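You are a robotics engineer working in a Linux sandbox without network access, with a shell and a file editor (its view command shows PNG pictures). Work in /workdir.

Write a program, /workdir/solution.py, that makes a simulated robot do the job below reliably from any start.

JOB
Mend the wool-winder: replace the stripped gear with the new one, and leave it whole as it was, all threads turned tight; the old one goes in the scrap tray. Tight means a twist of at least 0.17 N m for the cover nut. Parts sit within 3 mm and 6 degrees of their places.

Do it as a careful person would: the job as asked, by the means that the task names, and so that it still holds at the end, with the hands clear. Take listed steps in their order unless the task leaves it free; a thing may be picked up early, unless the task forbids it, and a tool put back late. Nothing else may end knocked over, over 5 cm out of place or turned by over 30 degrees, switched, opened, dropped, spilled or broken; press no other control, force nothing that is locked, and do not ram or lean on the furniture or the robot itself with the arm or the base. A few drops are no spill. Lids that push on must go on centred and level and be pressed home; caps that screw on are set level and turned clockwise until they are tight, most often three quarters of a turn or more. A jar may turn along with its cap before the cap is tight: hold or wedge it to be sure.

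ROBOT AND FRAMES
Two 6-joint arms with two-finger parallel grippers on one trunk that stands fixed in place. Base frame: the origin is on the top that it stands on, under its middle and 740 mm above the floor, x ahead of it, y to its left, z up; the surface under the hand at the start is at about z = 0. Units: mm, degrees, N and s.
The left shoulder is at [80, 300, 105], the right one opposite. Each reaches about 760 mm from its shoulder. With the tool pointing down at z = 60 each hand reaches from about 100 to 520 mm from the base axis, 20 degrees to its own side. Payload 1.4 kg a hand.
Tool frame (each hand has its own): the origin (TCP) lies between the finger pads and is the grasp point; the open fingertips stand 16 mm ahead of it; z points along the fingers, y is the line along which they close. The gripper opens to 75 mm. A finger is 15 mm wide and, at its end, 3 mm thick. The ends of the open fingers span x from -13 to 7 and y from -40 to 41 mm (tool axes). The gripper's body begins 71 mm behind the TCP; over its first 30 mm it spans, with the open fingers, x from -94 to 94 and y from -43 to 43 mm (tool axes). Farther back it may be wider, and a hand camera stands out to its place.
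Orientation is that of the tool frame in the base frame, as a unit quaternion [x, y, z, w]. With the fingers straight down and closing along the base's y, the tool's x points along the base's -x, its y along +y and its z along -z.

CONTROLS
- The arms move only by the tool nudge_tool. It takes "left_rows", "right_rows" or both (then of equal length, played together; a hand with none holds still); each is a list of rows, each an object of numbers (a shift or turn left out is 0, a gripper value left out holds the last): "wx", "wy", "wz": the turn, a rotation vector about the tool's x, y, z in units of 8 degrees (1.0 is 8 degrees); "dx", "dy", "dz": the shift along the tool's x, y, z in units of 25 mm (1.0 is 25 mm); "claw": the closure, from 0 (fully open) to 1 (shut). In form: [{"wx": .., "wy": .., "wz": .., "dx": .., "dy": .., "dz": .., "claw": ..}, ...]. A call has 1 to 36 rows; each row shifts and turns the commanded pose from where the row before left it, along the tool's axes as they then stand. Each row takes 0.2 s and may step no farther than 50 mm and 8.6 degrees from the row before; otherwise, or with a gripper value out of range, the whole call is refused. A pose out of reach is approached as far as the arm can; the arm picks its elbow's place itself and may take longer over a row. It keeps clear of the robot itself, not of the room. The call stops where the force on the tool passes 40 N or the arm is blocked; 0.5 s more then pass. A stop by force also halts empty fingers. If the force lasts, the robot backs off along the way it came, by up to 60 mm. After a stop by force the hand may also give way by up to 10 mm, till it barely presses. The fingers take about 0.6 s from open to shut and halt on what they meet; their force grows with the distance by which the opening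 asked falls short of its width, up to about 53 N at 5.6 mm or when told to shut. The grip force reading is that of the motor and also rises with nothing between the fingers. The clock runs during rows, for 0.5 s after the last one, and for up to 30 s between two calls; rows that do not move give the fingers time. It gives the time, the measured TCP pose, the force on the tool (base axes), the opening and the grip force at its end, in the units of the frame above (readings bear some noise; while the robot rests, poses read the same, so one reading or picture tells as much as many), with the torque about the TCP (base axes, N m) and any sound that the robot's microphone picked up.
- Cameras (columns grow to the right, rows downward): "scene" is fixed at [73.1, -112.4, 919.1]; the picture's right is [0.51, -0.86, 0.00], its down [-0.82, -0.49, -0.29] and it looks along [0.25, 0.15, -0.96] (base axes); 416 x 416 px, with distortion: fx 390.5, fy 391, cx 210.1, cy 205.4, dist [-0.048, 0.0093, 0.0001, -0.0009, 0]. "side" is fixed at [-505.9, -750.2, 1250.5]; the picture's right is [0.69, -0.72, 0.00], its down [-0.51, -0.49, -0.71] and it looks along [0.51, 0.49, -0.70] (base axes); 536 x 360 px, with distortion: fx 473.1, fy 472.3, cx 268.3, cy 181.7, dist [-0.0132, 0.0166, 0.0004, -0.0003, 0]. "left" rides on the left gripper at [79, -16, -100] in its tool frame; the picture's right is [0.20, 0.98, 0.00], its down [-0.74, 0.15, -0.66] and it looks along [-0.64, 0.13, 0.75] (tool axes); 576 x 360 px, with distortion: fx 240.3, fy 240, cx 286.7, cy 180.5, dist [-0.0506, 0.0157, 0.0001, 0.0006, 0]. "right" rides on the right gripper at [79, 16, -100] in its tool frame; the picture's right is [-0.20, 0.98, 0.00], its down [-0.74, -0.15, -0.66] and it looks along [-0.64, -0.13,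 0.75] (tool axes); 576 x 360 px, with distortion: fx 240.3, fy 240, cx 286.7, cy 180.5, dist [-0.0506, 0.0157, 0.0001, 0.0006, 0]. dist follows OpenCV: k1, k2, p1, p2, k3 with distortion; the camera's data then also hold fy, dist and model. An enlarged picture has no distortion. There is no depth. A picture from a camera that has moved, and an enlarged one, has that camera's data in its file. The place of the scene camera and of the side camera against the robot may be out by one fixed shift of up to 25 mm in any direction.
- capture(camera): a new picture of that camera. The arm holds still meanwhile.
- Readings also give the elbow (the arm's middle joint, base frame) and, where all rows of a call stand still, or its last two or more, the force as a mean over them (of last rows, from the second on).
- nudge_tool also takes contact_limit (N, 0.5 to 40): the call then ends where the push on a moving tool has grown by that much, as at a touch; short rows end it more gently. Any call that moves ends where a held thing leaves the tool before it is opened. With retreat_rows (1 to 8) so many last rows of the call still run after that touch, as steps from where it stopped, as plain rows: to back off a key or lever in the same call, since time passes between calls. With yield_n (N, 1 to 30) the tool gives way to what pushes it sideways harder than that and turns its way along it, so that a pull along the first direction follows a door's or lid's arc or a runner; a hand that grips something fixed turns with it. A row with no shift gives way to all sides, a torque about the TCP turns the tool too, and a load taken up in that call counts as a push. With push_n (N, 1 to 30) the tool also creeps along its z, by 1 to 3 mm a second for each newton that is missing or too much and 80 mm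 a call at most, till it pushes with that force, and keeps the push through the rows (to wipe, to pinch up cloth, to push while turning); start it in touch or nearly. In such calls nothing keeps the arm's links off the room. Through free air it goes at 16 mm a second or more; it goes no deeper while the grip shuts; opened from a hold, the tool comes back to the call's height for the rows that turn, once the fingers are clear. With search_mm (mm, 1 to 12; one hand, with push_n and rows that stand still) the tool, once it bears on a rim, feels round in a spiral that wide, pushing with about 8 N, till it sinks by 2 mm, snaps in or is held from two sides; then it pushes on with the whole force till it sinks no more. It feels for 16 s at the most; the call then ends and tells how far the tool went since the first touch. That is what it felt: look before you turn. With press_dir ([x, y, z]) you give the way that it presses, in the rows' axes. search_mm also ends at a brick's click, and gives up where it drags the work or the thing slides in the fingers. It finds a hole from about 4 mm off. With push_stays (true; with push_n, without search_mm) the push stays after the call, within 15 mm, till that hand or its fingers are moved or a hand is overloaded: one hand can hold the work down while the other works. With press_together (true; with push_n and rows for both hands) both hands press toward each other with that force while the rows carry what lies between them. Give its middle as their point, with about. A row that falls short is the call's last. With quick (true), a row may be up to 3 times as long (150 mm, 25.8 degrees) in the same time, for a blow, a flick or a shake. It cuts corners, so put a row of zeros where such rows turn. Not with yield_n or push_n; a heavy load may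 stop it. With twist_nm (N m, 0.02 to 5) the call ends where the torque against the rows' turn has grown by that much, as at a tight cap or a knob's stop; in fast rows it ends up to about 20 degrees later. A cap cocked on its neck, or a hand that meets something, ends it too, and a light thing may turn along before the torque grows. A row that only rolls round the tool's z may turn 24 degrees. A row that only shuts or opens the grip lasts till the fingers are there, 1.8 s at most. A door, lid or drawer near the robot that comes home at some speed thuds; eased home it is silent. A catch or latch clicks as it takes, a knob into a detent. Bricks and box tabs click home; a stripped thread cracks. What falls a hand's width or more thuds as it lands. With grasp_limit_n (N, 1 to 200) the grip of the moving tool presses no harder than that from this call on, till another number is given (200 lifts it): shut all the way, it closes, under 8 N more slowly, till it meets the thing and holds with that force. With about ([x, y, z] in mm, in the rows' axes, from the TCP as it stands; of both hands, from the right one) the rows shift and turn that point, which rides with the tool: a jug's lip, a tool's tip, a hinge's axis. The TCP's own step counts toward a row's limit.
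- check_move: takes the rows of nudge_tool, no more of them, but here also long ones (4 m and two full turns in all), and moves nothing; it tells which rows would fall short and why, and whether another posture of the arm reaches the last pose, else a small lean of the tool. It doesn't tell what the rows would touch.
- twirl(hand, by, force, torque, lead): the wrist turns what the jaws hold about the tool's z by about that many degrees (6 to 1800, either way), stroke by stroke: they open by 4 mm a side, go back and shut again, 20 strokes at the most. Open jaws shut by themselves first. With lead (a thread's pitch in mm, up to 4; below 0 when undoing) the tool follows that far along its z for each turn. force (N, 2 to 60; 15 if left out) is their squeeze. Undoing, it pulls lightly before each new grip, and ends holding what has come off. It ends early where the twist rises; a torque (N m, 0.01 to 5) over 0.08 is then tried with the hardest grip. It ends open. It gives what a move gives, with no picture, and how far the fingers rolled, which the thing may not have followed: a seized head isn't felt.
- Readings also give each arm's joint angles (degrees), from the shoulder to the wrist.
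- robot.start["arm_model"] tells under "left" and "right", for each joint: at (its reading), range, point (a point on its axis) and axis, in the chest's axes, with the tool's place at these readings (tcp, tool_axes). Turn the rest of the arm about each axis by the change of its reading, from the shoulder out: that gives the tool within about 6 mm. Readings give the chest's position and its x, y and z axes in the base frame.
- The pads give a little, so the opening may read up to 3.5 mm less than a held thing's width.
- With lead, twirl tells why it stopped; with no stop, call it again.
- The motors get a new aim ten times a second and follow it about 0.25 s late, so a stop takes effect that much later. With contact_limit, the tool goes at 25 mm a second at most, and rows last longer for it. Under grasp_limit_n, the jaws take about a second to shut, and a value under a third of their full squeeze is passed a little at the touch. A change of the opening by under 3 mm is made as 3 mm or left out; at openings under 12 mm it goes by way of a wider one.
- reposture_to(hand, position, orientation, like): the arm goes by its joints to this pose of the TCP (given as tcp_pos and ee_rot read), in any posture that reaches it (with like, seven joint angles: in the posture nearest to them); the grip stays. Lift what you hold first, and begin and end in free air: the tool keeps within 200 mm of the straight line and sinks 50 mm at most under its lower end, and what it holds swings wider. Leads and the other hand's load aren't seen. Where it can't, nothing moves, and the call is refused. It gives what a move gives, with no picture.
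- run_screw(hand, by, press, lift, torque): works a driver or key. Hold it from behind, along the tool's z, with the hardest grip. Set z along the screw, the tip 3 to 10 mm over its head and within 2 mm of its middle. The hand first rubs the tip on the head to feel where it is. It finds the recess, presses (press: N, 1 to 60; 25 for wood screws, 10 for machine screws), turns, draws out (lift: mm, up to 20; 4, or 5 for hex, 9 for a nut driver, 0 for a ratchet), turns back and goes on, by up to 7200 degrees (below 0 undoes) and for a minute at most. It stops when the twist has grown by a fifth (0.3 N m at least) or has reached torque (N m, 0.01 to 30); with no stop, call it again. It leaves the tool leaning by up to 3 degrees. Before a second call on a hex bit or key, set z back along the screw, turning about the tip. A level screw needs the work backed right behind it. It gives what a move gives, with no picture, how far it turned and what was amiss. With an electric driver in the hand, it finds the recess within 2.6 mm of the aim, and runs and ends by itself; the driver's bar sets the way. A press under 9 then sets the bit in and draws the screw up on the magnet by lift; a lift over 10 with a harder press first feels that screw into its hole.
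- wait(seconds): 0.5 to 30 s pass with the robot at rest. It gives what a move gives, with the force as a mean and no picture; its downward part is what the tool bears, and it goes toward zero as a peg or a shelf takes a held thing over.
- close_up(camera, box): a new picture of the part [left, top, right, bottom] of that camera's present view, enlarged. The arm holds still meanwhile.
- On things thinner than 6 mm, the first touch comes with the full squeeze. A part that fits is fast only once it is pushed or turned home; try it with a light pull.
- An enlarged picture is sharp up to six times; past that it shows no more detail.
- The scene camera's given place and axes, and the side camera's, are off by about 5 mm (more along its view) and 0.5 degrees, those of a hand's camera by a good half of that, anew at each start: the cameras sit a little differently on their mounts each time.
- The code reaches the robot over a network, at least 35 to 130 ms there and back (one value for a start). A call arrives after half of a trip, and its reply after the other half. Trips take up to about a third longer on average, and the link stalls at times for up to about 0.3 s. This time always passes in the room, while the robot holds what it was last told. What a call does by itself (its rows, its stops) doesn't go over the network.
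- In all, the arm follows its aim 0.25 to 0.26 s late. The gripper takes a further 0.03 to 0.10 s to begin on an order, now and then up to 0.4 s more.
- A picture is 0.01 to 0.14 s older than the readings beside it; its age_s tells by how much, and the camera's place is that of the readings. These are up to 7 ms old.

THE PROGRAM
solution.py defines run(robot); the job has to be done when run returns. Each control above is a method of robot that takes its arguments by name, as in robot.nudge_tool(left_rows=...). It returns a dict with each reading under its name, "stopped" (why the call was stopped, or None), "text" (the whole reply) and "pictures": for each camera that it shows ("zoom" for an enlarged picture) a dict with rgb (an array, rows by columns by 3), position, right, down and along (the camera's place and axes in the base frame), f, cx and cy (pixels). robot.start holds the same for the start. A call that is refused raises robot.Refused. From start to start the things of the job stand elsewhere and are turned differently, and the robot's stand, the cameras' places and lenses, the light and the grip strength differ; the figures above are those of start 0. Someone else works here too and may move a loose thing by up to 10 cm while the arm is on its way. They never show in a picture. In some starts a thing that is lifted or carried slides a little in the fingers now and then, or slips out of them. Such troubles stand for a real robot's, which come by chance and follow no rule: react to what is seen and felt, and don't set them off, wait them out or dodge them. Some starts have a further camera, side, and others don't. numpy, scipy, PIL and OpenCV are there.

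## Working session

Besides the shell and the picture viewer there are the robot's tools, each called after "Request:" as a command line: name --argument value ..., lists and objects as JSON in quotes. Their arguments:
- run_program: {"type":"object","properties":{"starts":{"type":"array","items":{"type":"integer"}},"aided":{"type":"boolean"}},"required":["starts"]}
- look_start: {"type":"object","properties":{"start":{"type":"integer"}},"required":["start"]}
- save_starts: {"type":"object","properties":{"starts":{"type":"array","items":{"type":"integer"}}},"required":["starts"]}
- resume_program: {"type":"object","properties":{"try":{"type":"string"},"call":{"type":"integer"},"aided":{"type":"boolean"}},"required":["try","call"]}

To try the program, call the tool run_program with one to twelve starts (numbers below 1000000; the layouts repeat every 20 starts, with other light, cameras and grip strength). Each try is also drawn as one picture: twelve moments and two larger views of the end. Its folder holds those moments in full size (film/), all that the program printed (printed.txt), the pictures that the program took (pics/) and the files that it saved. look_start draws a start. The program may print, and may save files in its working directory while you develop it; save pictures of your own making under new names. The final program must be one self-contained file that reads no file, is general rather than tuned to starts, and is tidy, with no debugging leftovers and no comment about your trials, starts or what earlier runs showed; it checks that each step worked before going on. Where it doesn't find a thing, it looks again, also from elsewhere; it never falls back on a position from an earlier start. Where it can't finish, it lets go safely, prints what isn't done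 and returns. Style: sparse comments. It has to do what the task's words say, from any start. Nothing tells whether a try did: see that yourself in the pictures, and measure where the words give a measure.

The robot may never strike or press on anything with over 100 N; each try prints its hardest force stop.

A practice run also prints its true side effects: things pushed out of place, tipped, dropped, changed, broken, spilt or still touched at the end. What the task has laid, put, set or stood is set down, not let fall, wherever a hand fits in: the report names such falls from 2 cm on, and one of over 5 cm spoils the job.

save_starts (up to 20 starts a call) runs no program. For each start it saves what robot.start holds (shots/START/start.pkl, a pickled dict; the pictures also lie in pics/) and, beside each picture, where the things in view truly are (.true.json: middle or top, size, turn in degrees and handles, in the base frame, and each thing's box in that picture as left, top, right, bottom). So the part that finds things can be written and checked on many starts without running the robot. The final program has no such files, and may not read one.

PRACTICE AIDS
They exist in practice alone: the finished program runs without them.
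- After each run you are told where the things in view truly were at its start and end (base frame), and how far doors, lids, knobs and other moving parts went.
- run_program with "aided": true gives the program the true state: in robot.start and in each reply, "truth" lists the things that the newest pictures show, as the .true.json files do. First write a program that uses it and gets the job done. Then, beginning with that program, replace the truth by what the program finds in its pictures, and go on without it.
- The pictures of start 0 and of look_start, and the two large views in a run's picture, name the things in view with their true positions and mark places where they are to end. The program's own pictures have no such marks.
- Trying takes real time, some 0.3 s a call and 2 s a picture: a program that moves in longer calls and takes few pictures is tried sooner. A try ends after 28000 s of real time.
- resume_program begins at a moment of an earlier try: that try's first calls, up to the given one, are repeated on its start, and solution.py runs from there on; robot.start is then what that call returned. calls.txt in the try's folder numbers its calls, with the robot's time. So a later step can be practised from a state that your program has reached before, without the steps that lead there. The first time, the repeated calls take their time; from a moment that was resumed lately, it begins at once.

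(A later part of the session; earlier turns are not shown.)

```bash
cd /workdir; for s in 112 113 114 115 116 117 118 119 122 123 128 129; do echo "== $s"; grep -E "TEST offset|felt|RESULT" runs/020_start$s/dev.txt | cut -c1-260; done
```

```text
== 112
TEST offset [ 1.41 -2.19  0.    0.    0.   -0.43] n 491
   felt 11.2 s [ 1.74 -1.33  7.18] [ 4.01  2.51 -0.76] [-0.38 -0.18  4.12] ["left joints allow a turn about the tool's z of: [140.0, -100.0]", 'the left tool went since the first touch: [4.5, -0.1, -9.5]', 'stopped in row 2 (left hand): it sank and bears again
   felt 6.6 s [ 0.79  1.84 -0.18] [ 0.42  1.73 -0.09] [ 0.9  -0.44  3.92] ["left joints allow a turn about the tool's z of: [140.0, -100.0]", 'the left tool went since the first touch: [-1.3, 1.9, -7.5]', 'stopped in row 2 (left hand): it sank and bears again,
RESULT -0.3 [ 0.81  1.66 -0.29]
TEST offset [ 1.53 -1.29  0.    0.    0.   -0.09] n 552
RESULT -0.2 [-0.74 -0.89 -0.18]
TEST offset [ 3.52 -1.44  0.    0.    0.   -0.48] n 604
   felt 18.3 s [ 1.82 -0.01  7.81] [ 3.82  2.6  -0.55] [-0.06  0.03  4.54] ["left joints allow a turn about the tool's z of: [140.0, -100.0]", 'the left tool went since the first touch: [3.4, 3.6, -9.3]', 'stopped in row 2 (left hand): it sank and bears again,
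   felt 5.7 s [0.73 0.48 0.36] [0.22 2.51 0.25] [0.57 0.1  4.14] ["left joints allow a turn about the tool's z of: [140.0, -100.0]", 'the left tool went since the first touch: [-1.3, 0.4, -7.4]', 'stopped in row 2 (left hand): it sank and bears again, or is he
RESULT 0.4 [0.72 0.78 0.36]
== 113
TEST offset [-1.98 -3.25  0.    0.    0.    0.29] n 500
   felt 9.9 s [1.76 0.59 7.71] [-4.34  1.24  0.42] [ 0.44 -0.21  4.24] ["left joints allow a turn about the tool's z of: [140.0, -110.0]", 'the left tool went since the first touch: [4.6, -0.9, -9.2]', 'stopped in row 2 (left hand): it sank and bears again, or
   felt 9.1 s [0.54 0.96 0.27] [-0.06  1.1  -0.28] [0.62 0.11 4.28] ["left joints allow a turn about the tool's z of: [150.0, -100.0]", 'the left tool went since the first touch: [-1.3, -0.3, -7.5]', 'stopped in row 2 (left hand): it sank and bears again, or i
RESULT -0.0 [ 0.67  1.17 -0.01]
TEST offset [2.05 1.6  0.   0.   0.   0.14] n 552
   felt 11.2 s [ 0.62 -1.56 -0.12] [0.2  0.53 0.09] [0.34 0.93 3.84] ["left joints allow a turn about the tool's z of: [150.0, -100.0]", 'the left tool went since the first touch: [-1.0, 1.1, -16.9]', 'stopped in row 2 (left hand): it sank and bears again, or 
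RESULT -0.2 [ 0.65 -1.33 -0.19]
TEST offset [ 0.78  3.1   0.    0.    0.   -0.21] n 606
   felt 15.9 s [ 0.86  0.49 -0.15] [0.29 0.6  0.18] [ 0.62 -0.07  4.24] ["left joints allow a turn about the tool's z of: [150.0, -100.0]", 'the left tool went since the first touch: [-3.2, 1.9, -17.1]', 'stopped in row 2 (left hand): it sank and bears again, 
RESULT -0.2 [ 0.84  0.58 -0.15]
== 114
TEST offset [0.75 2.49 0.   0.   0.   0.33] n 477
   felt 6.9 s [-0.    0.79  0.03] [ 0.4  -0.25  0.28] [1.09 0.04 3.65] ["left joints allow a turn about the tool's z of: [130.0, -110.0]", 'the left tool went since the first touch: [-0.7, 1.6, -14.7]', 'stopped in row 2 (left hand): it sank and bears again, o
RESULT -0.4 [-0.02  0.68 -0.37]
TEST offset [ 1.29 -1.53  0.    0.    0.   -0.07] n 511
   felt 5.5 s [-2.41 -0.21  7.98] [ 2.31 -2.68 -0.09] [ 1.13 -1.29  4.09] ["left joints allow a turn about the tool's z of: [130.0, -110.0]", 'the left tool went since the first touch: [-0.4, 0.1, -6.8]', 'stopped in row 2 (left hand): it sank and bears again,
   felt 4.9 s [-0.52  0.24  0.16] [-0.36 -0.65  0.16] [ 1.21 -0.69  3.81] ["left joints allow a turn about the tool's z of: [130.0, -110.0]", 'the left tool went since the first touch: [0.4, 0.7, -5.2]', 'stopped in row 2 (left hand): it sank and bears again, 
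RESULT 0.1 [-0.84 -0.05  0.06]
TEST offset [ 1.85  3.32  0.    0.    0.   -0.41] n 544
   felt 16.4 s [-2.1  -1.31  7.62] [ 2.68 -1.84  0.55] [1.14 0.68 4.62] ["left joints allow a turn about the tool's z of: [130.0, -110.0]", 'the left tool went since the first touch: [-2.3, 2.3, -9.3]', 'stopped in row 2 (left hand): it sank and bears again, o
   felt 14.2 s [-0.67 -1.97  0.24] [1.33 1.86 0.02] [-0.74 -0.52  4.51] ["left joints allow a turn about the tool's z of: [130.0, -110.0]", 'the left tool went since the first touch: [1.5, -0.7, -7.6]', 'stopped in row 2 (left hand): it sank and bears again, o
RESULT 0.1 [-0.76 -2.06  0.14]
== 115
TEST offset [-0.92  1.77  0.    0.    0.    0.25] n 622
RESULT 0.8 [-0.21  0.71  0.77]
TEST offset [ 2.6  -0.1   0.    0.    0.   -0.36] n 663
   felt 6.5 s [ 0.52 -0.72 -0.16] [ 0.11  0.8  -0.28] [ 0.05 -0.28  2.94] ["left joints allow a turn about the tool's z of: [170.0, -80.0]", 'the left tool went since the first touch: [1.2, 1.5, -17.0]', 'stopped in row 2 (left hand): it sank and bears again, 
RESULT -0.4 [ 0.59 -0.78 -0.36]
TEST offset [-2.58  1.89  0.    0.    0.   -0.3 ] n 693
   felt 9.5 s [2.6  3.49 8.23] [-4.83  1.38  0.92] [-0.07 -0.9   4.18] ["left joints allow a turn about the tool's z of: [170.0, -80.0]", 'the left tool went since the first touch: [1.5, 0.5, -9.2]', 'stopped in row 2 (left hand): it sank and bears again, or i
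   felt 17.1 s [2.89 5.66 8.7 ] [-5.87  2.78  0.87] [-0.46 -1.23  5.02] ["left joints allow a turn about the tool's z of: [160.0, -90.0]", 'the left tool went since the first touch: [0.6, 0.6, 0.7]']
   felt 10.7 s [-0.37  1.7   1.7 ] [-2.73  2.47 -0.09] [ 0.77 -0.69  4.55] ["left joints allow a turn about the tool's z of: [170.0, -80.0]", 'the left tool went since the first touch: [-2.8, -1.8, -6.7]', 'stopped in row 2 (left hand): it sank and bears again
RESULT 1.2 [0.14 1.93 1.18]
== 116
TEST offset [ 2.42  2.93  0.    0.    0.   -0.06] n 519
   felt 8.8 s [1.62 0.14 7.95] [ 3.33  3.28 -0.47] [ 0.32 -0.45  4.33] ["left joints allow a turn about the tool's z of: [170.0, -70.0]", 'the left tool went since the first touch: [-1.4, 0.5, -9.4]', 'stopped in row 2 (left hand): it sank and bears again, or 
   felt 9.9 s [ 0.33 -1.03  0.25] [-0.05  0.83 -0.03] [ 0.85 -0.09  4.4 ] ["left joints allow a turn about the tool's z of: [170.0, -70.0]", 'the left tool went since the first touch: [-1.9, -0.5, -7.6]', 'stopped in row 2 (left hand): it sank and bears again,
RESULT 0.3 [ 0.33 -1.03  0.25]
TEST offset [-0.29 -1.98  0.    0.    0.    0.11] n 556
   felt 9.3 s [ 1.45 -0.1   0.2 ] [0.05 0.65 0.  ] [0.49 0.06 3.92] ["left joints allow a turn about the tool's z of: [170.0, -70.0]", 'the left tool went since the first touch: [3.3, 0.2, -16.9]', 'stopped in row 2 (left hand): it sank and bears again, or is 
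RESULT 0.2 [1.64 0.2  0.19]
TEST offset [1.21 2.96 0.   0.   0.   0.1 ] n 610
RESULT 0.1 [ 1.46 -0.16  0.14]
== 117
TEST offset [-0.14 -1.99  0.    0.    0.   -0.58] n 501
   felt 12.6 s [-2.22  0.44  8.1 ] [-1.22  0.85 -0.18] [1.66 2.64 4.53] ["left joints allow a turn about the tool's z of: [150.0, -90.0]", 'the left tool went since the first touch: [-0.2, 0.9, -5.7]', 'stopped in row 2 (left hand): it sank and bears again, or
   felt 18.2 s [ 0.04  0.74 -1.55] [1.08 1.18 0.32] [1.01 1.92 4.65] ["left joints allow a turn about the tool's z of: [150.0, -90.0]", 'the left tool went since the first touch: [1.9, -0.6, -8.9]']
RESULT -1.4 [ 0.01  0.74 -1.37]
TEST offset [ 0.31 -2.58  0.    0.    0.   -0.28] n 574
   felt 16.9 s [ 2.7   2.26 16.29] [ 0.86  2.65 -0.51] [0.51 0.21 4.78] ["left joints allow a turn about the tool's z of: [150.0, -90.0]", 'the left tool went since the first touch: [5.7, 2.5, 0.0]']
   felt 6.7 s [-0.04 -0.31  0.08] [ 0.44  2.25 -0.52] [ 0.74 -0.13  3.21] ["left joints allow a turn about the tool's z of: [150.0, -90.0]", 'the left tool went since the first touch: [-1.8, -3.3, -16.8]', 'stopped in row 2 (left hand): it sank and bears again
RESULT 0.1 [-0.06 -0.6   0.07]
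TEST offset [-2.86 -1.43  0.    0.    0.   -0.33] n 609
   felt 9.0 s [0.82 0.3  0.28] [ 0.1   0.81 -0.33] [ 0.54 -0.27  3.67] ["left joints allow a turn about the tool's z of: [150.0, -90.0]", 'the left tool went since the first touch: [1.7, -3.9, -16.9]', 'stopped in row 2 (left hand): it sank and bears again, or
RESULT 0.2 [0.9  0.39 0.19]
== 118
TEST offset [-0.78  2.48  0.    0.    0.   -0.74] n 461
   felt 9.8 s [-0.53  2.94  8.19] [-4.1   1.17 -0.54] [0.96 0.1  4.18] ["left joints allow a turn about the tool's z of: [120.0, -130.0]", 'the left tool went since the first touch: [-3.5, 3.6, -9.1]', 'stopped in row 2 (left hand): it sank and bears again, or
   felt 17.1 s [1.7  5.09 7.38] [-5.47  2.18  0.11] [0.63 0.49 4.71] ["left joints allow a turn about the tool's z of: [110.0, -130.0]", 'the left tool went since the first touch: [1.3, 0.8, -0.4]']
   felt 17.1 s [0.21 5.77 1.09] [-5.65  1.05  0.21] [-0.1  -1.85  4.58] ["left joints allow a turn about the tool's z of: [110.0, -130.0]", 'the left tool went since the first touch: [-0.9, 0.0, -6.4]']
RESULT 1.9 [0.25 4.15 1.89]
TEST offset [ 1.39 -1.44  0.    0.    0.    0.09] n 509
   felt 17.2 s [-3.84  2.25 13.43] [-1.22 -2.62  0.02] [2.07 0.6  4.7 ] ["left joints allow a turn about the tool's z of: [120.0, -120.0]", 'the left tool went since the first touch: [-0.9, 1.1, -3.2]']
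   felt 17.2 s [-3.91 -0.13  7.69] [-1.29 -3.28  0.13] [1.77 1.65 4.83] ["left joints allow a turn about the tool's z of: [120.0, -120.0]", 'the left tool went since the first touch: [-0.4, 0.3, -3.2]']
   felt 16.8 s [-0.14  3.3   6.85] [-3.93 -1.41  0.76] [1.21 1.37 4.78] ["left joints allow a turn about the tool's z of: [120.0, -130.0]", 'the left tool went since the first touch: [2.0, 0.6, -1.9]']
RESULT 4.6 [-0.81  1.6   4.6 ]
TEST offset [-3.19 -0.24  0.    0.    0.   -0.45] n 554
   felt 6.2 s [ 0.15 -0.54  0.24] [ 0.39  0.54 -0.37] [ 0.19 -0.13  3.  ] ["left joints allow a turn about the tool's z of: [120.0, -120.0]", 'the left tool went since the first touch: [-1.2, -3.3, -17.0]', 'stopped in row 2 (left hand): it sank and bears agai
RESULT 0.2 [ 0.18 -0.45  0.19]
== 119
TEST offset [ 2.9  -2.45  0.    0.    0.    0.2 ] n 544
   felt 8.0 s [ 0.9  -0.35 -0.44] [0.13 0.42 0.03] [ 0.28 -0.18  3.64] ["left joints allow a turn about the tool's z of: [160.0, -80.0]", 'the left tool went since the first touch: [2.8, 1.9, -17.2]', 'stopped in row 2 (left hand): it sank and bears again, or 
RESULT -0.3 [ 0.9  -0.45 -0.35]
TEST offset [-1.   -3.04  0.    0.    0.    0.13] n 608
   felt 14.1 s [ 1.27  0.12 -0.72] [0.77 0.51 0.4 ] [-0.05 -0.11  4.12] ["left joints allow a turn about the tool's z of: [160.0, -80.0]", 'the left tool went since the first touch: [3.1, -1.5, -17.3]', 'stopped in row 2 (left hand): it sank and bears again, o
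RESULT -0.9 [ 1.28 -0.17 -0.92]
TEST offset [-2.    0.03  0.    0.    0.   -0.35] n 677
RESULT -0.3 [-0.61  0.69 -0.26]
== 122
TEST offset [-3.24 -1.99  0.    0.    0.   -0.72] n 497
   felt 12.0 s [0.21 4.35 7.71] [-4.34  0.22 -0.2 ] [ 0.46 -1.37  4.34] ["left joints allow a turn about the tool's z of: [140.0, -100.0]", 'the left tool went since the first touch: [2.0, -0.4, -9.3]', 'stopped in row 2 (left hand): it sank and bears again, o
   felt 6.9 s [-0.7   1.66  0.26] [-0.73 -0.48 -0.32] [ 0.53 -1.    4.04] ["left joints allow a turn about the tool's z of: [140.0, -100.0]", 'the left tool went since the first touch: [0.0, -1.4, -7.6]', 'stopped in row 2 (left hand): it sank and bears again,
RESULT -0.1 [-0.71  1.67 -0.06]
TEST offset [-0.32 -2.58  0.    0.    0.    0.22] n 534
   felt 8.7 s [ 0.75 -0.79  0.25] [ 0.41  1.17 -0.01] [ 0.28 -0.12  3.54] ["left joints allow a turn about the tool's z of: [140.0, -100.0]", 'the left tool went since the first touch: [4.4, -2.5, -16.9]', 'stopped in row 2 (left hand): it sank and bears again
RESULT 0.3 [ 1.06 -0.47  0.26]
TEST offset [ 0.16 -1.99  0.    0.    0.   -0.46] n 598
   felt 17.2 s [ 5.48 -1.85 16.36] [ 0.93  1.8  -1.25] [0.   0.38 4.89] ["left joints allow a turn about the tool's z of: [140.0, -100.0]", 'the left tool went since the first touch: [6.6, -1.9, 0.1]']
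   felt 17.0 s [-2.34  0.15 10.79] [-1.07  1.3  -0.92] [1.38 1.2  4.59] ["left joints allow a turn about the tool's z of: [140.0, -100.0]", 'the left tool went since the first touch: [-6.6, 1.7, -5.8]']
   felt 16.8 s [-1.72 -1.79  8.39] [-0.34  1.92 -0.93] [1.73 2.19 4.66] ["left joints allow a turn about the tool's z of: [140.0, -100.0]", 'the left tool went since the first touch: [0.8, -0.4, -1.6]']
RESULT 9.8 [-1.58 -0.57  9.84]
== 123
TEST offset [-0.87  3.08  0.    0.    0.   -0.53] n 511
   felt 5.6 s [1.49 1.37 0.26] [ 0.01  0.95 -0.11] [-0.19 -0.22  2.92] ["left joints allow a turn about the tool's z of: [160.0, -80.0]", 'the left tool went since the first touch: [-0.2, 0.8, -16.6]', 'stopped in row 2 (left hand): it sank and bears again, or
RESULT -0.0 [ 1.08  0.76 -0.05]
TEST offset [-2.17  1.42  0.    0.    0.   -1.13] n 577
   felt 6.5 s [ 0.32 -1.43  7.68] [ 4.09  0.39 -1.07] [ 0.47 -0.66  3.99] ["left joints allow a turn about the tool's z of: [160.0, -80.0]", 'the left tool went since the first touch: [-0.4, -2.8, -9.1]', 'stopped in row 2 (left hand): it sank and bears again,
   felt 9.6 s [-1.29  0.91 -0.17] [ 0.11 -0.76  0.14] [ 1.31 -1.19  4.44] ["left joints allow a turn about the tool's z of: [160.0, -80.0]", 'the left tool went since the first touch: [-2.1, 1.7, -7.7]', 'stopped in row 2 (left hand): it sank and bears again, 
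RESULT -0.5 [-1.08  1.02 -0.46]
TEST offset [-1.07  1.69  0.    0.    0.   -0.4 ] n 621
   felt 4.4 s [ 1.54 -0.28  7.78] [ 4.12  0.46 -0.69] [ 0.51 -0.75  4.28] ["left joints allow a turn about the tool's z of: [160.0, -80.0]", 'the left tool went since the first touch: [0.3, -1.8, -6.8]', 'stopped in row 2 (left hand): it sank and bears again, 
   felt 9.6 s [-0.05  1.68 -0.08] [-0.2  -0.36  0.18] [ 0.93 -0.69  4.51] ["left joints allow a turn about the tool's z of: [160.0, -80.0]", 'the left tool went since the first touch: [-2.3, 1.5, -7.7]', 'stopped in row 2 (left hand): it sank and bears again, 
RESULT 0.1 [-0.06  1.58  0.11]
== 128
TEST offset [-0.69 -3.74  0.    0.    0.   -0.43] n 534
   felt 13.9 s [ 1.7  -1.24  7.31] [ 4.02  2.3  -0.46] [0.14 0.16 4.44] ["left joints allow a turn about the tool's z of: [170.0, -70.0]", 'the left tool went since the first touch: [6.9, -1.4, -9.8]', 'stopped in row 2 (left hand): it sank and bears again, or
   felt 11.6 s [ 1.34  1.93 -0.12] [-0.04  2.45  0.61] [0.53 0.85 4.42] ["left joints allow a turn about the tool's z of: [170.0, -70.0]", 'the left tool went since the first touch: [-1.2, 2.5, -7.2]', 'stopped in row 2 (left hand): it sank and bears again, or
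RESULT -0.3 [ 1.42  1.73 -0.31]
TEST offset [-2.55 -0.51  0.    0.    0.   -0.42] n 574
   felt 4.1 s [-1.34  0.08  7.49] [-4.07 -0.97 -0.64] [1.01 0.48 3.31] ["left joints allow a turn about the tool's z of: [170.0, -70.0]", 'the left tool went since the first touch: [-0.8, -0.1, -8.7]', 'stopped in row 2 (left hand): it sank and bears again, or
   felt 17.3 s [2.34 4.08 6.94] [-5.72 -0.11  1.28] [0.49 0.82 4.76] ["left joints allow a turn about the tool's z of: [170.0, -70.0]", 'the left tool went since the first touch: [2.6, 2.1, 0.0]']
   felt 14.7 s [2.87 4.05 8.01] [-7.17  1.13  1.59] [ 0.24 -1.52  5.02] ["left joints allow a turn about the tool's z of: [170.0, -70.0]", 'the left tool went since the first touch: [0.8, 0.7, 0.4]', 'stopped in row 2 (left hand): it sank and bears again, or i
RESULT 7.9 [2.58 3.93 7.94]
TEST offset [ 1.18 -1.62  0.    0.    0.   -0.09] n 615
   felt 18.7 s [ 1.79  1.99 -0.36] [-0.81  2.25  0.1 ] [1.2  0.33 4.27] ["left joints allow a turn about the tool's z of: [170.0, -70.0]", 'the left tool went since the first touch: [0.9, 2.0, 0.2]']
RESULT 0.2 [0.32 1.44 0.25]
== 129
TEST offset [ 3.08  0.85  0.    0.    0.   -0.76] n 482
   felt 8.2 s [ 1.1  -1.94  7.31] [ 3.97  1.46 -0.9 ] [0.17 0.1  4.15] ["left joints allow a turn about the tool's z of: [150.0, -100.0]", 'the left tool went since the first touch: [0.4, 1.4, -9.5]', 'stopped in row 2 (left hand): it sank and bears again, or 
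   felt 9.5 s [-0.57  0.03 -0.35] [-0.06  0.65  0.19] [ 0.7  -1.02  4.37] ["left joints allow a turn about the tool's z of: [150.0, -100.0]", 'the left tool went since the first touch: [-2.2, 1.5, -7.8]', 'stopped in row 2 (left hand): it sank and bears again,
RESULT -0.5 [-0.87 -0.37 -0.46]
TEST offset [-0.84  1.82  0.    0.    0.   -0.06] n 515
RESULT 0.3 [0.87 0.9  0.28]
TEST offset [-0.03  2.6   0.    0.    0.    1.01] n 540
   felt 10.8 s [ 0.22 -1.9  -0.  ] [0.69 1.28 0.05] [0.   0.84 3.78] ["left joints allow a turn about the tool's z of: [150.0, -100.0]", 'the left tool went since the first touch: [-0.5, -0.5, -16.1]', 'stopped in row 2 (left hand): it sank and bears again, or
RESULT -0.1 [ 0.32 -2.   -0.1 ]
```

```bash
cd /workdir; for s in 112 113 114 115 116 117 118 119 122 123 128 129; do echo "== $s"; grep -E "DROP|RECOVERED|GAVE UP|SETBACK" runs/020_start$s/dev.txt | grep -v "has slipped\|not dropped" | sed 's/  */ /g' | cut -c1-110; done
```

```text
== 112
DROP cone n 661 (216.4 429.9 55.6 yaw -63.4 tilt 32.0) tumble
SETBACK the cone is nowhere to be seen 
SETBACK the cone is nowhere to be seen 
SETBACK the cone is nowhere to be seen 
SETBACK the cone is nowhere to be seen 
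SETBACK the cone is nowhere to be seen 
GAVE UP cone
DROP hand wheel n 1020 (340.0 388.2 25.7 yaw -89.7 tilt 0.6) 
RECOVERED hand wheel
DROP new gear n 1075 (343.5 230.6 73.6 yaw 38.4 tilt 1.0) 
SETBACK the new gear does not stand upright yet 
RECOVERED new gear
DROP cover nut n 1177 (190.0 188.1 26.5 yaw -109.1 tilt 1.2) 
SETBACK the hand was stopped on its way 
SETBACK the cover nut does not stand upright yet 
SETBACK the cover nut does not stand upright yet 
SETBACK the fingers have missed the cover nut 
SETBACK the fingers have missed the cover nut 
GAVE UP cover nut
DROP stripped gear n 1347 (254.9 307.5 41.5 yaw 168.2 tilt 0.1) 
RECOVERED stripped gear
DROP cover n 1406 (242.1 130.6 24.2 yaw -90.5 tilt 0.1) 
RECOVERED cover
DROP hand wheel n 1494 (254.8 -45.4 49.0 yaw 97.0 tilt 42.5) tumble
RECOVERED hand wheel
DROP new gear n 1548 (331.0 127.1 64.4 yaw -143.9 tilt 0.1) 
SETBACK the hands have no room at the new gear 
SETBACK the hands have no room at the new gear 
SETBACK the hands have no room at the new gear 
SETBACK the hands have no room at the new gear 
SETBACK the hands have no room at the new gear 
GAVE UP new gear
DROP hand wheel n 1679 (359.2 388.1 93.0 yaw -172.3 tilt 5.2) 
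RECOVERED hand wheel
DROP stripped gear n 1736 (307.1 207.5 63.8 yaw -109.0 tilt 0.9) 
RECOVERED stripped gear
== 113
DROP new gear n 660 (202.5 -16.7 26.9 yaw 7.0 tilt 0.5) 
RECOVERED new gear
DROP stripped gear n 714 (275.0 -36.1 24.5 yaw 162.4 tilt 0.5) tumble
RECOVERED stripped gear
DROP cone n 771 (369.3 16.8 24.9 yaw -171.7 tilt 0.2) tumble
RECOVERED cone
DROP hand wheel n 804 (187.7 450.5 20.4 yaw -178.9 tilt 0.5) tumble
RECOVERED hand wheel
DROP new gear n 860 (203.4 -16.3 25.9 yaw 44.5 tilt 0.4) 
RECOVERED new gear
DROP cover nut n 914 (386.5 81.2 67.1 yaw -101.2 tilt 27.8) tumble
RECOVERED cover nut
DROP stripped gear n 974 (278.3 -49.0 25.7 yaw -132.4 tilt 0.4) 
RECOVERED stripped gear
DROP cover n 1036 (321.1 205.8 24.6 yaw -92.6 tilt 0.1) 
RECOVERED cover
DROP hand wheel n 1113 (393.3 80.2 53.4 yaw -0.8 tilt 41.6) tumble
RECOVERED hand wheel
DROP new gear n 1170 (203.4 -29.8 23.8 yaw 135.0 tilt 0.2) 
RECOVERED new gear
DROP cone n 1223 (351.8 16.9 24.9 yaw -172.8 tilt 0.2) 
RECOVERED cone
DROP hand wheel n 1259 (222.4 -112.7 26.6 yaw 27.5 tilt 0.4) tumble
RECOVERED hand wheel
== 114
DROP stripped gear n 604 (222.7 105.6 24.8 yaw 73.4 tilt 0.4) 
RECOVERED stripped gear
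DROP cone n 659 (217.4 184.6 23.9 yaw -143.7 tilt 0.3) 
RECOVERED cone
DROP hand wheel n 691 (296.6 212.3 26.2 yaw -58.3 tilt 0.6) tumble
RECOVERED hand wheel
DROP new gear n 746 (392.3 -77.8 49.3 yaw 57.2 tilt 24.1) tumble
RECOVERED new gear
DROP cover nut n 808 (359.9 174.4 41.3 yaw 151.0 tilt 1.0) 
SETBACK the cover nut does not stand upright yet 
RECOVERED cover nut
DROP stripped gear n 910 (216.7 105.4 25.2 yaw 108.0 tilt 0.4) 
RECOVERED stripped gear
DROP cover n 970 (333.5 -33.5 26.5 yaw -129.6 tilt 0.1) 
RECOVERED cover
DROP hand wheel n 1042 (295.6 224.1 24.0 yaw 6.8 tilt 0.4) 
RECOVERED hand wheel
DROP new gear n 1097 (385.9 -82.5 57.4 yaw -97.3 tilt 46.3) tumble
RECOVERED new gear
DROP cone n 1158 (251.0 159.6 24.7 yaw 170.1 tilt 0.3) 
SETBACK the cone does not stand upright yet 
RECOVERED cone
DROP hand wheel n 1227 (297.1 224.7 24.8 yaw 103.0 tilt 0.6) 
RECOVERED hand wheel
DROP new gear n 1288 (389.5 -99.2 25.5 yaw -106.1 tilt 0.2) tumble
RECOVERED new gear
== 115
SETBACK the cone does not stand upright yet 
DROP cone n 758 (362.2 -18.5 64.8 yaw -85.0 tilt 33.0) tumble
RECOVERED cone
DROP hand wheel n 816 (333.6 -19.2 60.5 yaw -110.2 tilt 31.8) tumble
SETBACK the hand wheel does not stand upright yet 
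SETBACK the fingers have missed the hand wheel 
RECOVERED hand wheel
DROP new gear n 942 (313.8 -169.8 66.7 yaw 27.7 tilt 1.8) 
RECOVERED new gear
DROP cover nut n 1001 (297.7 -21.4 80.1 yaw -17.5 tilt 48.3) tumble
SETBACK the cover nut does not stand upright yet 
RECOVERED cover nut
DROP stripped gear n 1103 (367.8 290.0 25.4 yaw -38.6 tilt 0.3) tumble
RECOVERED stripped gear
DROP cover n 1167 (312.1 120.9 114.0 yaw -112.3 tilt 1.2) 
RECOVERED cover
DROP hand wheel n 1235 (389.8 294.7 183.9 yaw 60.9 tilt 10.8) 
RECOVERED hand wheel
DROP new gear n 1273 (275.1 -24.1 25.1 yaw 106.3 tilt 1.0) tumble
RECOVERED new gear
DROP cone n 1335 (384.6 -33.1 55.2 yaw -56.0 tilt 32.6) tumble
RECOVERED cone
DROP new gear n 1393 (274.9 -41.5 74.3 yaw -108.6 tilt 43.3) tumble
SETBACK the new gear does not stand upright yet 
RECOVERED new gear
DROP stripped gear n 1490 (332.2 26.8 34.3 yaw -49.5 tilt 0.7) 
SETBACK the stripped gear does not stand upright yet 
RECOVERED stripped gear
== 116
DROP stripped gear n 664 (388.7 185.2 58.2 yaw -157.6 tilt 29.0) tumble
RECOVERED stripped gear
DROP cone n 720 (231.7 350.9 25.4 yaw -78.7 tilt 0.3) tumble
RECOVERED cone
DROP hand wheel n 753 (364.3 60.9 83.1 yaw -22.9 tilt 4.6) 
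RECOVERED hand wheel
DROP new gear n 810 (279.0 -53.8 24.6 yaw -65.0 tilt 0.8) tumble
RECOVERED new gear
DROP cover nut n 867 (385.2 249.0 25.2 yaw 3.9 tilt 0.2) 
RECOVERED cover nut
DROP stripped gear n 928 (402.6 188.2 25.4 yaw -153.3 tilt 0.7) 
RECOVERED stripped gear
DROP cover n 986 (241.8 99.4 24.8 yaw -66.6 tilt 0.5) 
RECOVERED cover
DROP hand wheel n 1049 (328.8 335.8 25.6 yaw 129.3 tilt 0.6) tumble
RECOVERED hand wheel
DROP new gear n 1105 (256.8 -82.0 59.1 yaw -62.3 tilt 46.3) tumble
RECOVERED new gear
DROP cone n 1162 (223.9 395.1 71.6 yaw -6.6 tilt 45.8) tumble
SETBACK the hand was stopped on its way 
RECOVERED cone
SETBACK the hand was stopped on its way 
SETBACK the hand was stopped on its way 
SETBACK the hand was stopped on its way 
SETBACK the hand was stopped on its way 
SETBACK the hand was stopped on its way 
SETBACK the hand was stopped on its way 
GAVE UP hand wheel
SETBACK the hand was stopped on its way 
SETBACK the hand was stopped on its way 
SETBACK the hand was stopped on its way 
SETBACK the hand was stopped on its way 
SETBACK the hand was stopped on its way 
SETBACK the hand was stopped on its way 
GAVE UP new gear
SETBACK the hand was stopped on its way 
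SETBACK the hand was stopped on its way 
== 117
DROP hand wheel n 667 (402.9 172.6 25.6 yaw -112.4 tilt 0.4) tumble
RECOVERED hand wheel
DROP new gear n 726 (199.0 93.3 25.5 yaw 86.2 tilt 0.5) 
RECOVERED new gear
SETBACK the stripped gear is not where it was 
RECOVERED stripped gear
DROP cone n 799 (210.5 215.7 25.4 yaw -138.2 tilt 0.0) 
RECOVERED cone
DROP hand wheel n 834 (223.8 -90.0 77.8 yaw -125.6 tilt 36.5) tumble
RECOVERED hand wheel
DROP new gear n 894 (222.5 0.7 49.7 yaw -173.3 tilt 0.6) 
SETBACK the fingers have missed the new gear 
SETBACK the new gear is nowhere to be seen 
SETBACK the new gear is nowhere to be seen 
SETBACK the new gear is nowhere to be seen 
SETBACK the new gear is nowhere to be seen 
GAVE UP new gear
DROP cover nut n 1152 (226.6 21.3 35.2 yaw -47.4 tilt 0.1) 
SETBACK the cover nut does not stand upright yet 
SETBACK the hands have no room at the cover nut 
SETBACK the hands have no room at the cover nut 
SETBACK the hands have no room at the cover nut 
SETBACK the hands have no room at the cover nut 
GAVE UP cover nut
DROP stripped gear n 1303 (311.6 -309.6 42.9 yaw -22.4 tilt 0.4) 
SETBACK the fingers have missed the stripped gear 
SETBACK the fingers have missed the stripped gear 
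SETBACK the fingers have missed the stripped gear 
SETBACK the fingers have missed the stripped gear 
RECOVERED stripped gear
DROP cover n 1496 (394.6 14.8 63.6 yaw -88.9 tilt 4.6) 
RECOVERED cover
DROP hand wheel n 1561 (398.5 106.4 24.7 yaw -49.1 tilt 0.1) 
RECOVERED hand wheel
DROP cone n 1623 (397.1 14.2 63.2 yaw -77.2 tilt 4.7) 
SETBACK the cone does not stand upright yet 
RECOVERED cone
== 118
DROP hand wheel n 610 (353.1 397.9 49.0 yaw -118.8 tilt 0.2) 
RECOVERED hand wheel
DROP new gear n 665 (229.8 291.8 25.6 yaw 42.9 tilt 0.6) tumble
RECOVERED new gear
DROP stripped gear n 725 (364.8 -2.1 24.8 yaw 77.3 tilt 0.6) tumble
SETBACK the fingers have missed the stripped gear 
SETBACK the hand does not get down to the stripped gear 
RECOVERED stripped gear
DROP cone n 845 (343.6 279.5 73.4 yaw -112.5 tilt 2.9) 
RECOVERED cone
DROP hand wheel n 905 (321.2 404.4 25.2 yaw 4.8 tilt 0.2) tumble
RECOVERED hand wheel
DROP new gear n 958 (370.0 194.0 64.7 yaw -6.2 tilt 0.8) 
SETBACK the new gear does not stand upright yet 
RECOVERED new gear
DROP cover nut n 1057 (419.7 109.6 65.5 yaw -68.5 tilt 36.6) tumble
SETBACK the cover nut does not stand upright yet 
SETBACK the cover nut does not stand upright yet 
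SETBACK the cover nut does not stand upright yet 
SETBACK the cover nut does not stand upright yet 
RECOVERED cover nut
DROP stripped gear n 1289 (368.5 32.8 40.3 yaw 116.6 tilt 0.9) 
RECOVERED stripped gear
DROP cover n 1355 (271.6 237.7 24.4 yaw -118.1 tilt 0.4) 
RECOVERED cover
DROP hand wheel n 1418 (384.2 359.0 48.9 yaw 131.2 tilt 40.2) tumble
RECOVERED hand wheel
DROP new gear n 1473 (319.4 439.3 25.1 yaw -93.4 tilt 0.5) 
RECOVERED new gear
DROP cone n 1543 (215.5 378.1 24.8 yaw -85.2 tilt 0.4) 
SETBACK the cone does not come to stand at its place 
RECOVERED cone
== 119
DROP cone n 729 (244.9 380.2 81.0 yaw -45.5 tilt 28.8) tumble
RECOVERED cone
DROP hand wheel n 790 (326.1 236.5 26.6 yaw -44.8 tilt 0.4) tumble
RECOVERED hand wheel
DROP new gear n 852 (399.3 -145.0 28.3 yaw -28.6 tilt 0.6) tumble
RECOVERED new gear
DROP cover nut n 909 (358.0 210.0 42.4 yaw -41.0 tilt 1.3) 
SETBACK the hands have no room at the cover nut 
SETBACK the hands have no room at the cover nut 
SETBACK the hands have no room at the cover nut 
SETBACK the hands have no room at the cover nut 
SETBACK the hands have no room at the cover nut 
GAVE UP cover nut
DROP stripped gear n 1041 (274.0 234.8 55.9 yaw -44.5 tilt 39.1) tumble
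RECOVERED stripped gear
DROP cover n 1105 (253.8 86.3 24.6 yaw -92.6 tilt 0.3) 
RECOVERED cover
DROP hand wheel n 1175 (361.3 249.8 64.1 yaw -130.5 tilt 45.4) tumble
RECOVERED hand wheel
DROP new gear n 1236 (393.5 -154.9 48.9 yaw 11.3 tilt 0.4) 
RECOVERED new gear
DROP cone n 1295 (267.0 371.1 26.1 yaw -66.7 tilt 0.6) 
SETBACK the cone does not come to stand at its place 
RECOVERED cone
DROP hand wheel n 1339 (365.0 258.3 32.1 yaw 143.3 tilt 0.9) 
RECOVERED hand wheel
DROP new gear n 1398 (245.4 -115.5 62.5 yaw 74.4 tilt 36.9) tumble
RECOVERED new gear
DROP stripped gear n 1457 (275.3 248.4 24.7 yaw -93.4 tilt 0.5) tumble
RECOVERED stripped gear
== 122
DROP stripped gear n 662 (234.6 115.6 40.1 yaw 129.8 tilt 0.9) 
RECOVERED stripped gear
DROP cone n 718 (237.1 281.2 24.1 yaw -136.2 tilt 0.4) tumble
RECOVERED cone
DROP hand wheel n 754 (233.4 210.6 26.1 yaw -42.1 tilt 0.7) tumble
RECOVERED hand wheel
DROP new gear n 813 (292.2 -238.7 24.2 yaw 4.2 tilt 0.6) 
RECOVERED new gear
DROP cover nut n 873 (236.7 211.5 26.9 yaw -23.0 tilt 0.1) tumble
RECOVERED cover nut
DROP stripped gear n 935 (279.9 112.5 65.0 yaw -172.8 tilt 0.6) 
RECOVERED stripped gear
DROP cover n 1010 (390.2 47.9 26.1 yaw -101.6 tilt 0.1) 
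RECOVERED cover
DROP hand wheel n 1074 (277.6 -64.9 21.6 yaw -30.4 tilt 0.4) tumble
RECOVERED hand wheel
DROP new gear n 1134 (218.6 92.2 42.3 yaw 86.0 tilt 9.4) 
RECOVERED new gear
DROP cone n 1194 (355.9 237.6 57.7 yaw 175.3 tilt 0.3) 
RECOVERED cone
DROP hand wheel n 1252 (398.7 355.1 33.0 yaw 175.9 tilt 0.1) 
RECOVERED hand wheel
DROP new gear n 1311 (277.4 -68.9 63.5 yaw 23.7 tilt 0.6) tumble
RECOVERED new gear
== 123
DROP stripped gear n 684 (224.0 -71.4 24.0 yaw 114.4 tilt 0.6) 
SETBACK the fingers have missed the stripped gear 
RECOVERED stripped gear
DROP cone n 769 (235.6 311.6 24.4 yaw -30.9 tilt 0.3) 
RECOVERED cone
DROP hand wheel n 805 (389.0 282.6 79.6 yaw -96.2 tilt 36.1) tumble
SETBACK the hand wheel does not stand upright yet 
RECOVERED hand wheel
DROP new gear n 904 (346.1 -180.3 28.1 yaw 42.6 tilt 0.6) 
RECOVERED new gear
DROP cover nut n 959 (339.8 49.1 71.5 yaw -16.7 tilt 0.4) 
SETBACK the cover nut does not stand upright yet 
SETBACK the hands have no room at the cover nut 
SETBACK the hands have no room at the cover nut 
SETBACK the hands have no room at the cover nut 
SETBACK the hands have no room at the cover nut 
GAVE UP cover nut
SETBACK the stripped gear lies too far off 
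RECOVERED stripped gear
DROP cover n 1129 (219.6 143.5 24.7 yaw -87.1 tilt 0.4) 
RECOVERED cover
DROP hand wheel n 1195 (411.6 174.0 71.7 yaw -25.5 tilt 44.9) tumble
RECOVERED hand wheel
DROP new gear n 1252 (312.2 -110.6 42.2 yaw 93.6 tilt 0.5) 
RECOVERED new gear
DROP cone n 1315 (279.8 304.0 31.5 yaw -14.0 tilt 0.4) 
RECOVERED cone
DROP hand wheel n 1373 (411.8 161.4 98.9 yaw -18.1 tilt 44.5) tumble
RECOVERED hand wheel
DROP new gear n 1432 (400.4 -73.3 26.2 yaw -53.9 tilt 1.2) 
RECOVERED new gear
== 128
DROP cone n 672 (235.8 298.8 25.1 yaw -127.2 tilt 0.4) 
SETBACK the cone does not come to stand at its place 
RECOVERED cone
DROP hand wheel n 713 (235.9 -2.6 24.7 yaw -56.5 tilt 0.4) tumble
RECOVERED hand wheel
DROP new gear n 768 (418.9 92.1 65.9 yaw -86.3 tilt 6.3) 
RECOVERED new gear
DROP cover nut n 823 (210.3 153.4 24.0 yaw 25.9 tilt 1.2) 
SETBACK the cover nut does not stand upright yet 
RECOVERED cover nut
DROP stripped gear n 927 (413.7 60.4 52.7 yaw -59.5 tilt 0.2) tumble
RECOVERED stripped gear
DROP cover n 965 (375.0 264.8 26.5 yaw -72.5 tilt 0.4) 
RECOVERED cover
DROP hand wheel n 1033 (233.1 345.0 70.4 yaw 139.5 tilt 0.8) 
RECOVERED hand wheel
DROP new gear n 1093 (314.3 18.1 65.8 yaw 106.3 tilt 0.5) 
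SETBACK the new gear does not stand upright yet 
RECOVERED new gear
DROP cone n 1195 (407.5 98.4 67.5 yaw 134.3 tilt 26.6) tumble
RECOVERED cone
DROP hand wheel n 1248 (240.9 275.3 64.2 yaw -108.2 tilt 38.1) tumble
RECOVERED hand wheel
DROP new gear n 1301 (368.7 109.2 99.4 yaw 119.7 tilt 3.1) 
RECOVERED new gear
DROP stripped gear n 1356 (222.3 81.6 25.3 yaw -85.5 tilt 0.5) tumble
RECOVERED stripped gear
== 129
DROP stripped gear n 596 (217.9 -6.5 24.6 yaw 95.9 tilt 0.2) 
RECOVERED stripped gear
DROP cone n 651 (366.3 10.5 22.9 yaw -80.8 tilt 0.2) 
SETBACK the cone does not come to stand at its place 
RECOVERED cone
SETBACK the hand wheel is not where it was 
RECOVERED hand wheel
DROP new gear n 709 (281.5 -167.9 24.3 yaw -7.3 tilt 0.6) 
RECOVERED new gear
DROP cover nut n 766 (363.3 292.4 48.5 yaw -33.8 tilt 0.3) 
SETBACK the cover nut does not stand upright yet 
SETBACK the hand was stopped on its way 
SETBACK the hand was stopped on its way 
SETBACK the cover nut does not stand upright yet 
RECOVERED cover nut
DROP stripped gear n 963 (219.1 -15.3 25.6 yaw 163.8 tilt 1.1) 
RECOVERED stripped gear
DROP cover n 1022 (369.6 185.3 25.6 yaw -91.2 tilt 0.3) 
RECOVERED cover
DROP hand wheel n 1088 (422.1 209.3 136.7 yaw -164.5 tilt 7.7) 
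RECOVERED hand wheel
RECOVERED new gear
DROP cone n 1183 (298.0 -54.0 30.6 yaw 150.6 tilt 6.0) 
RECOVERED cone
SETBACK the hand has no room at the hand wheel 
RECOVERED hand wheel
RECOVERED new gear
```

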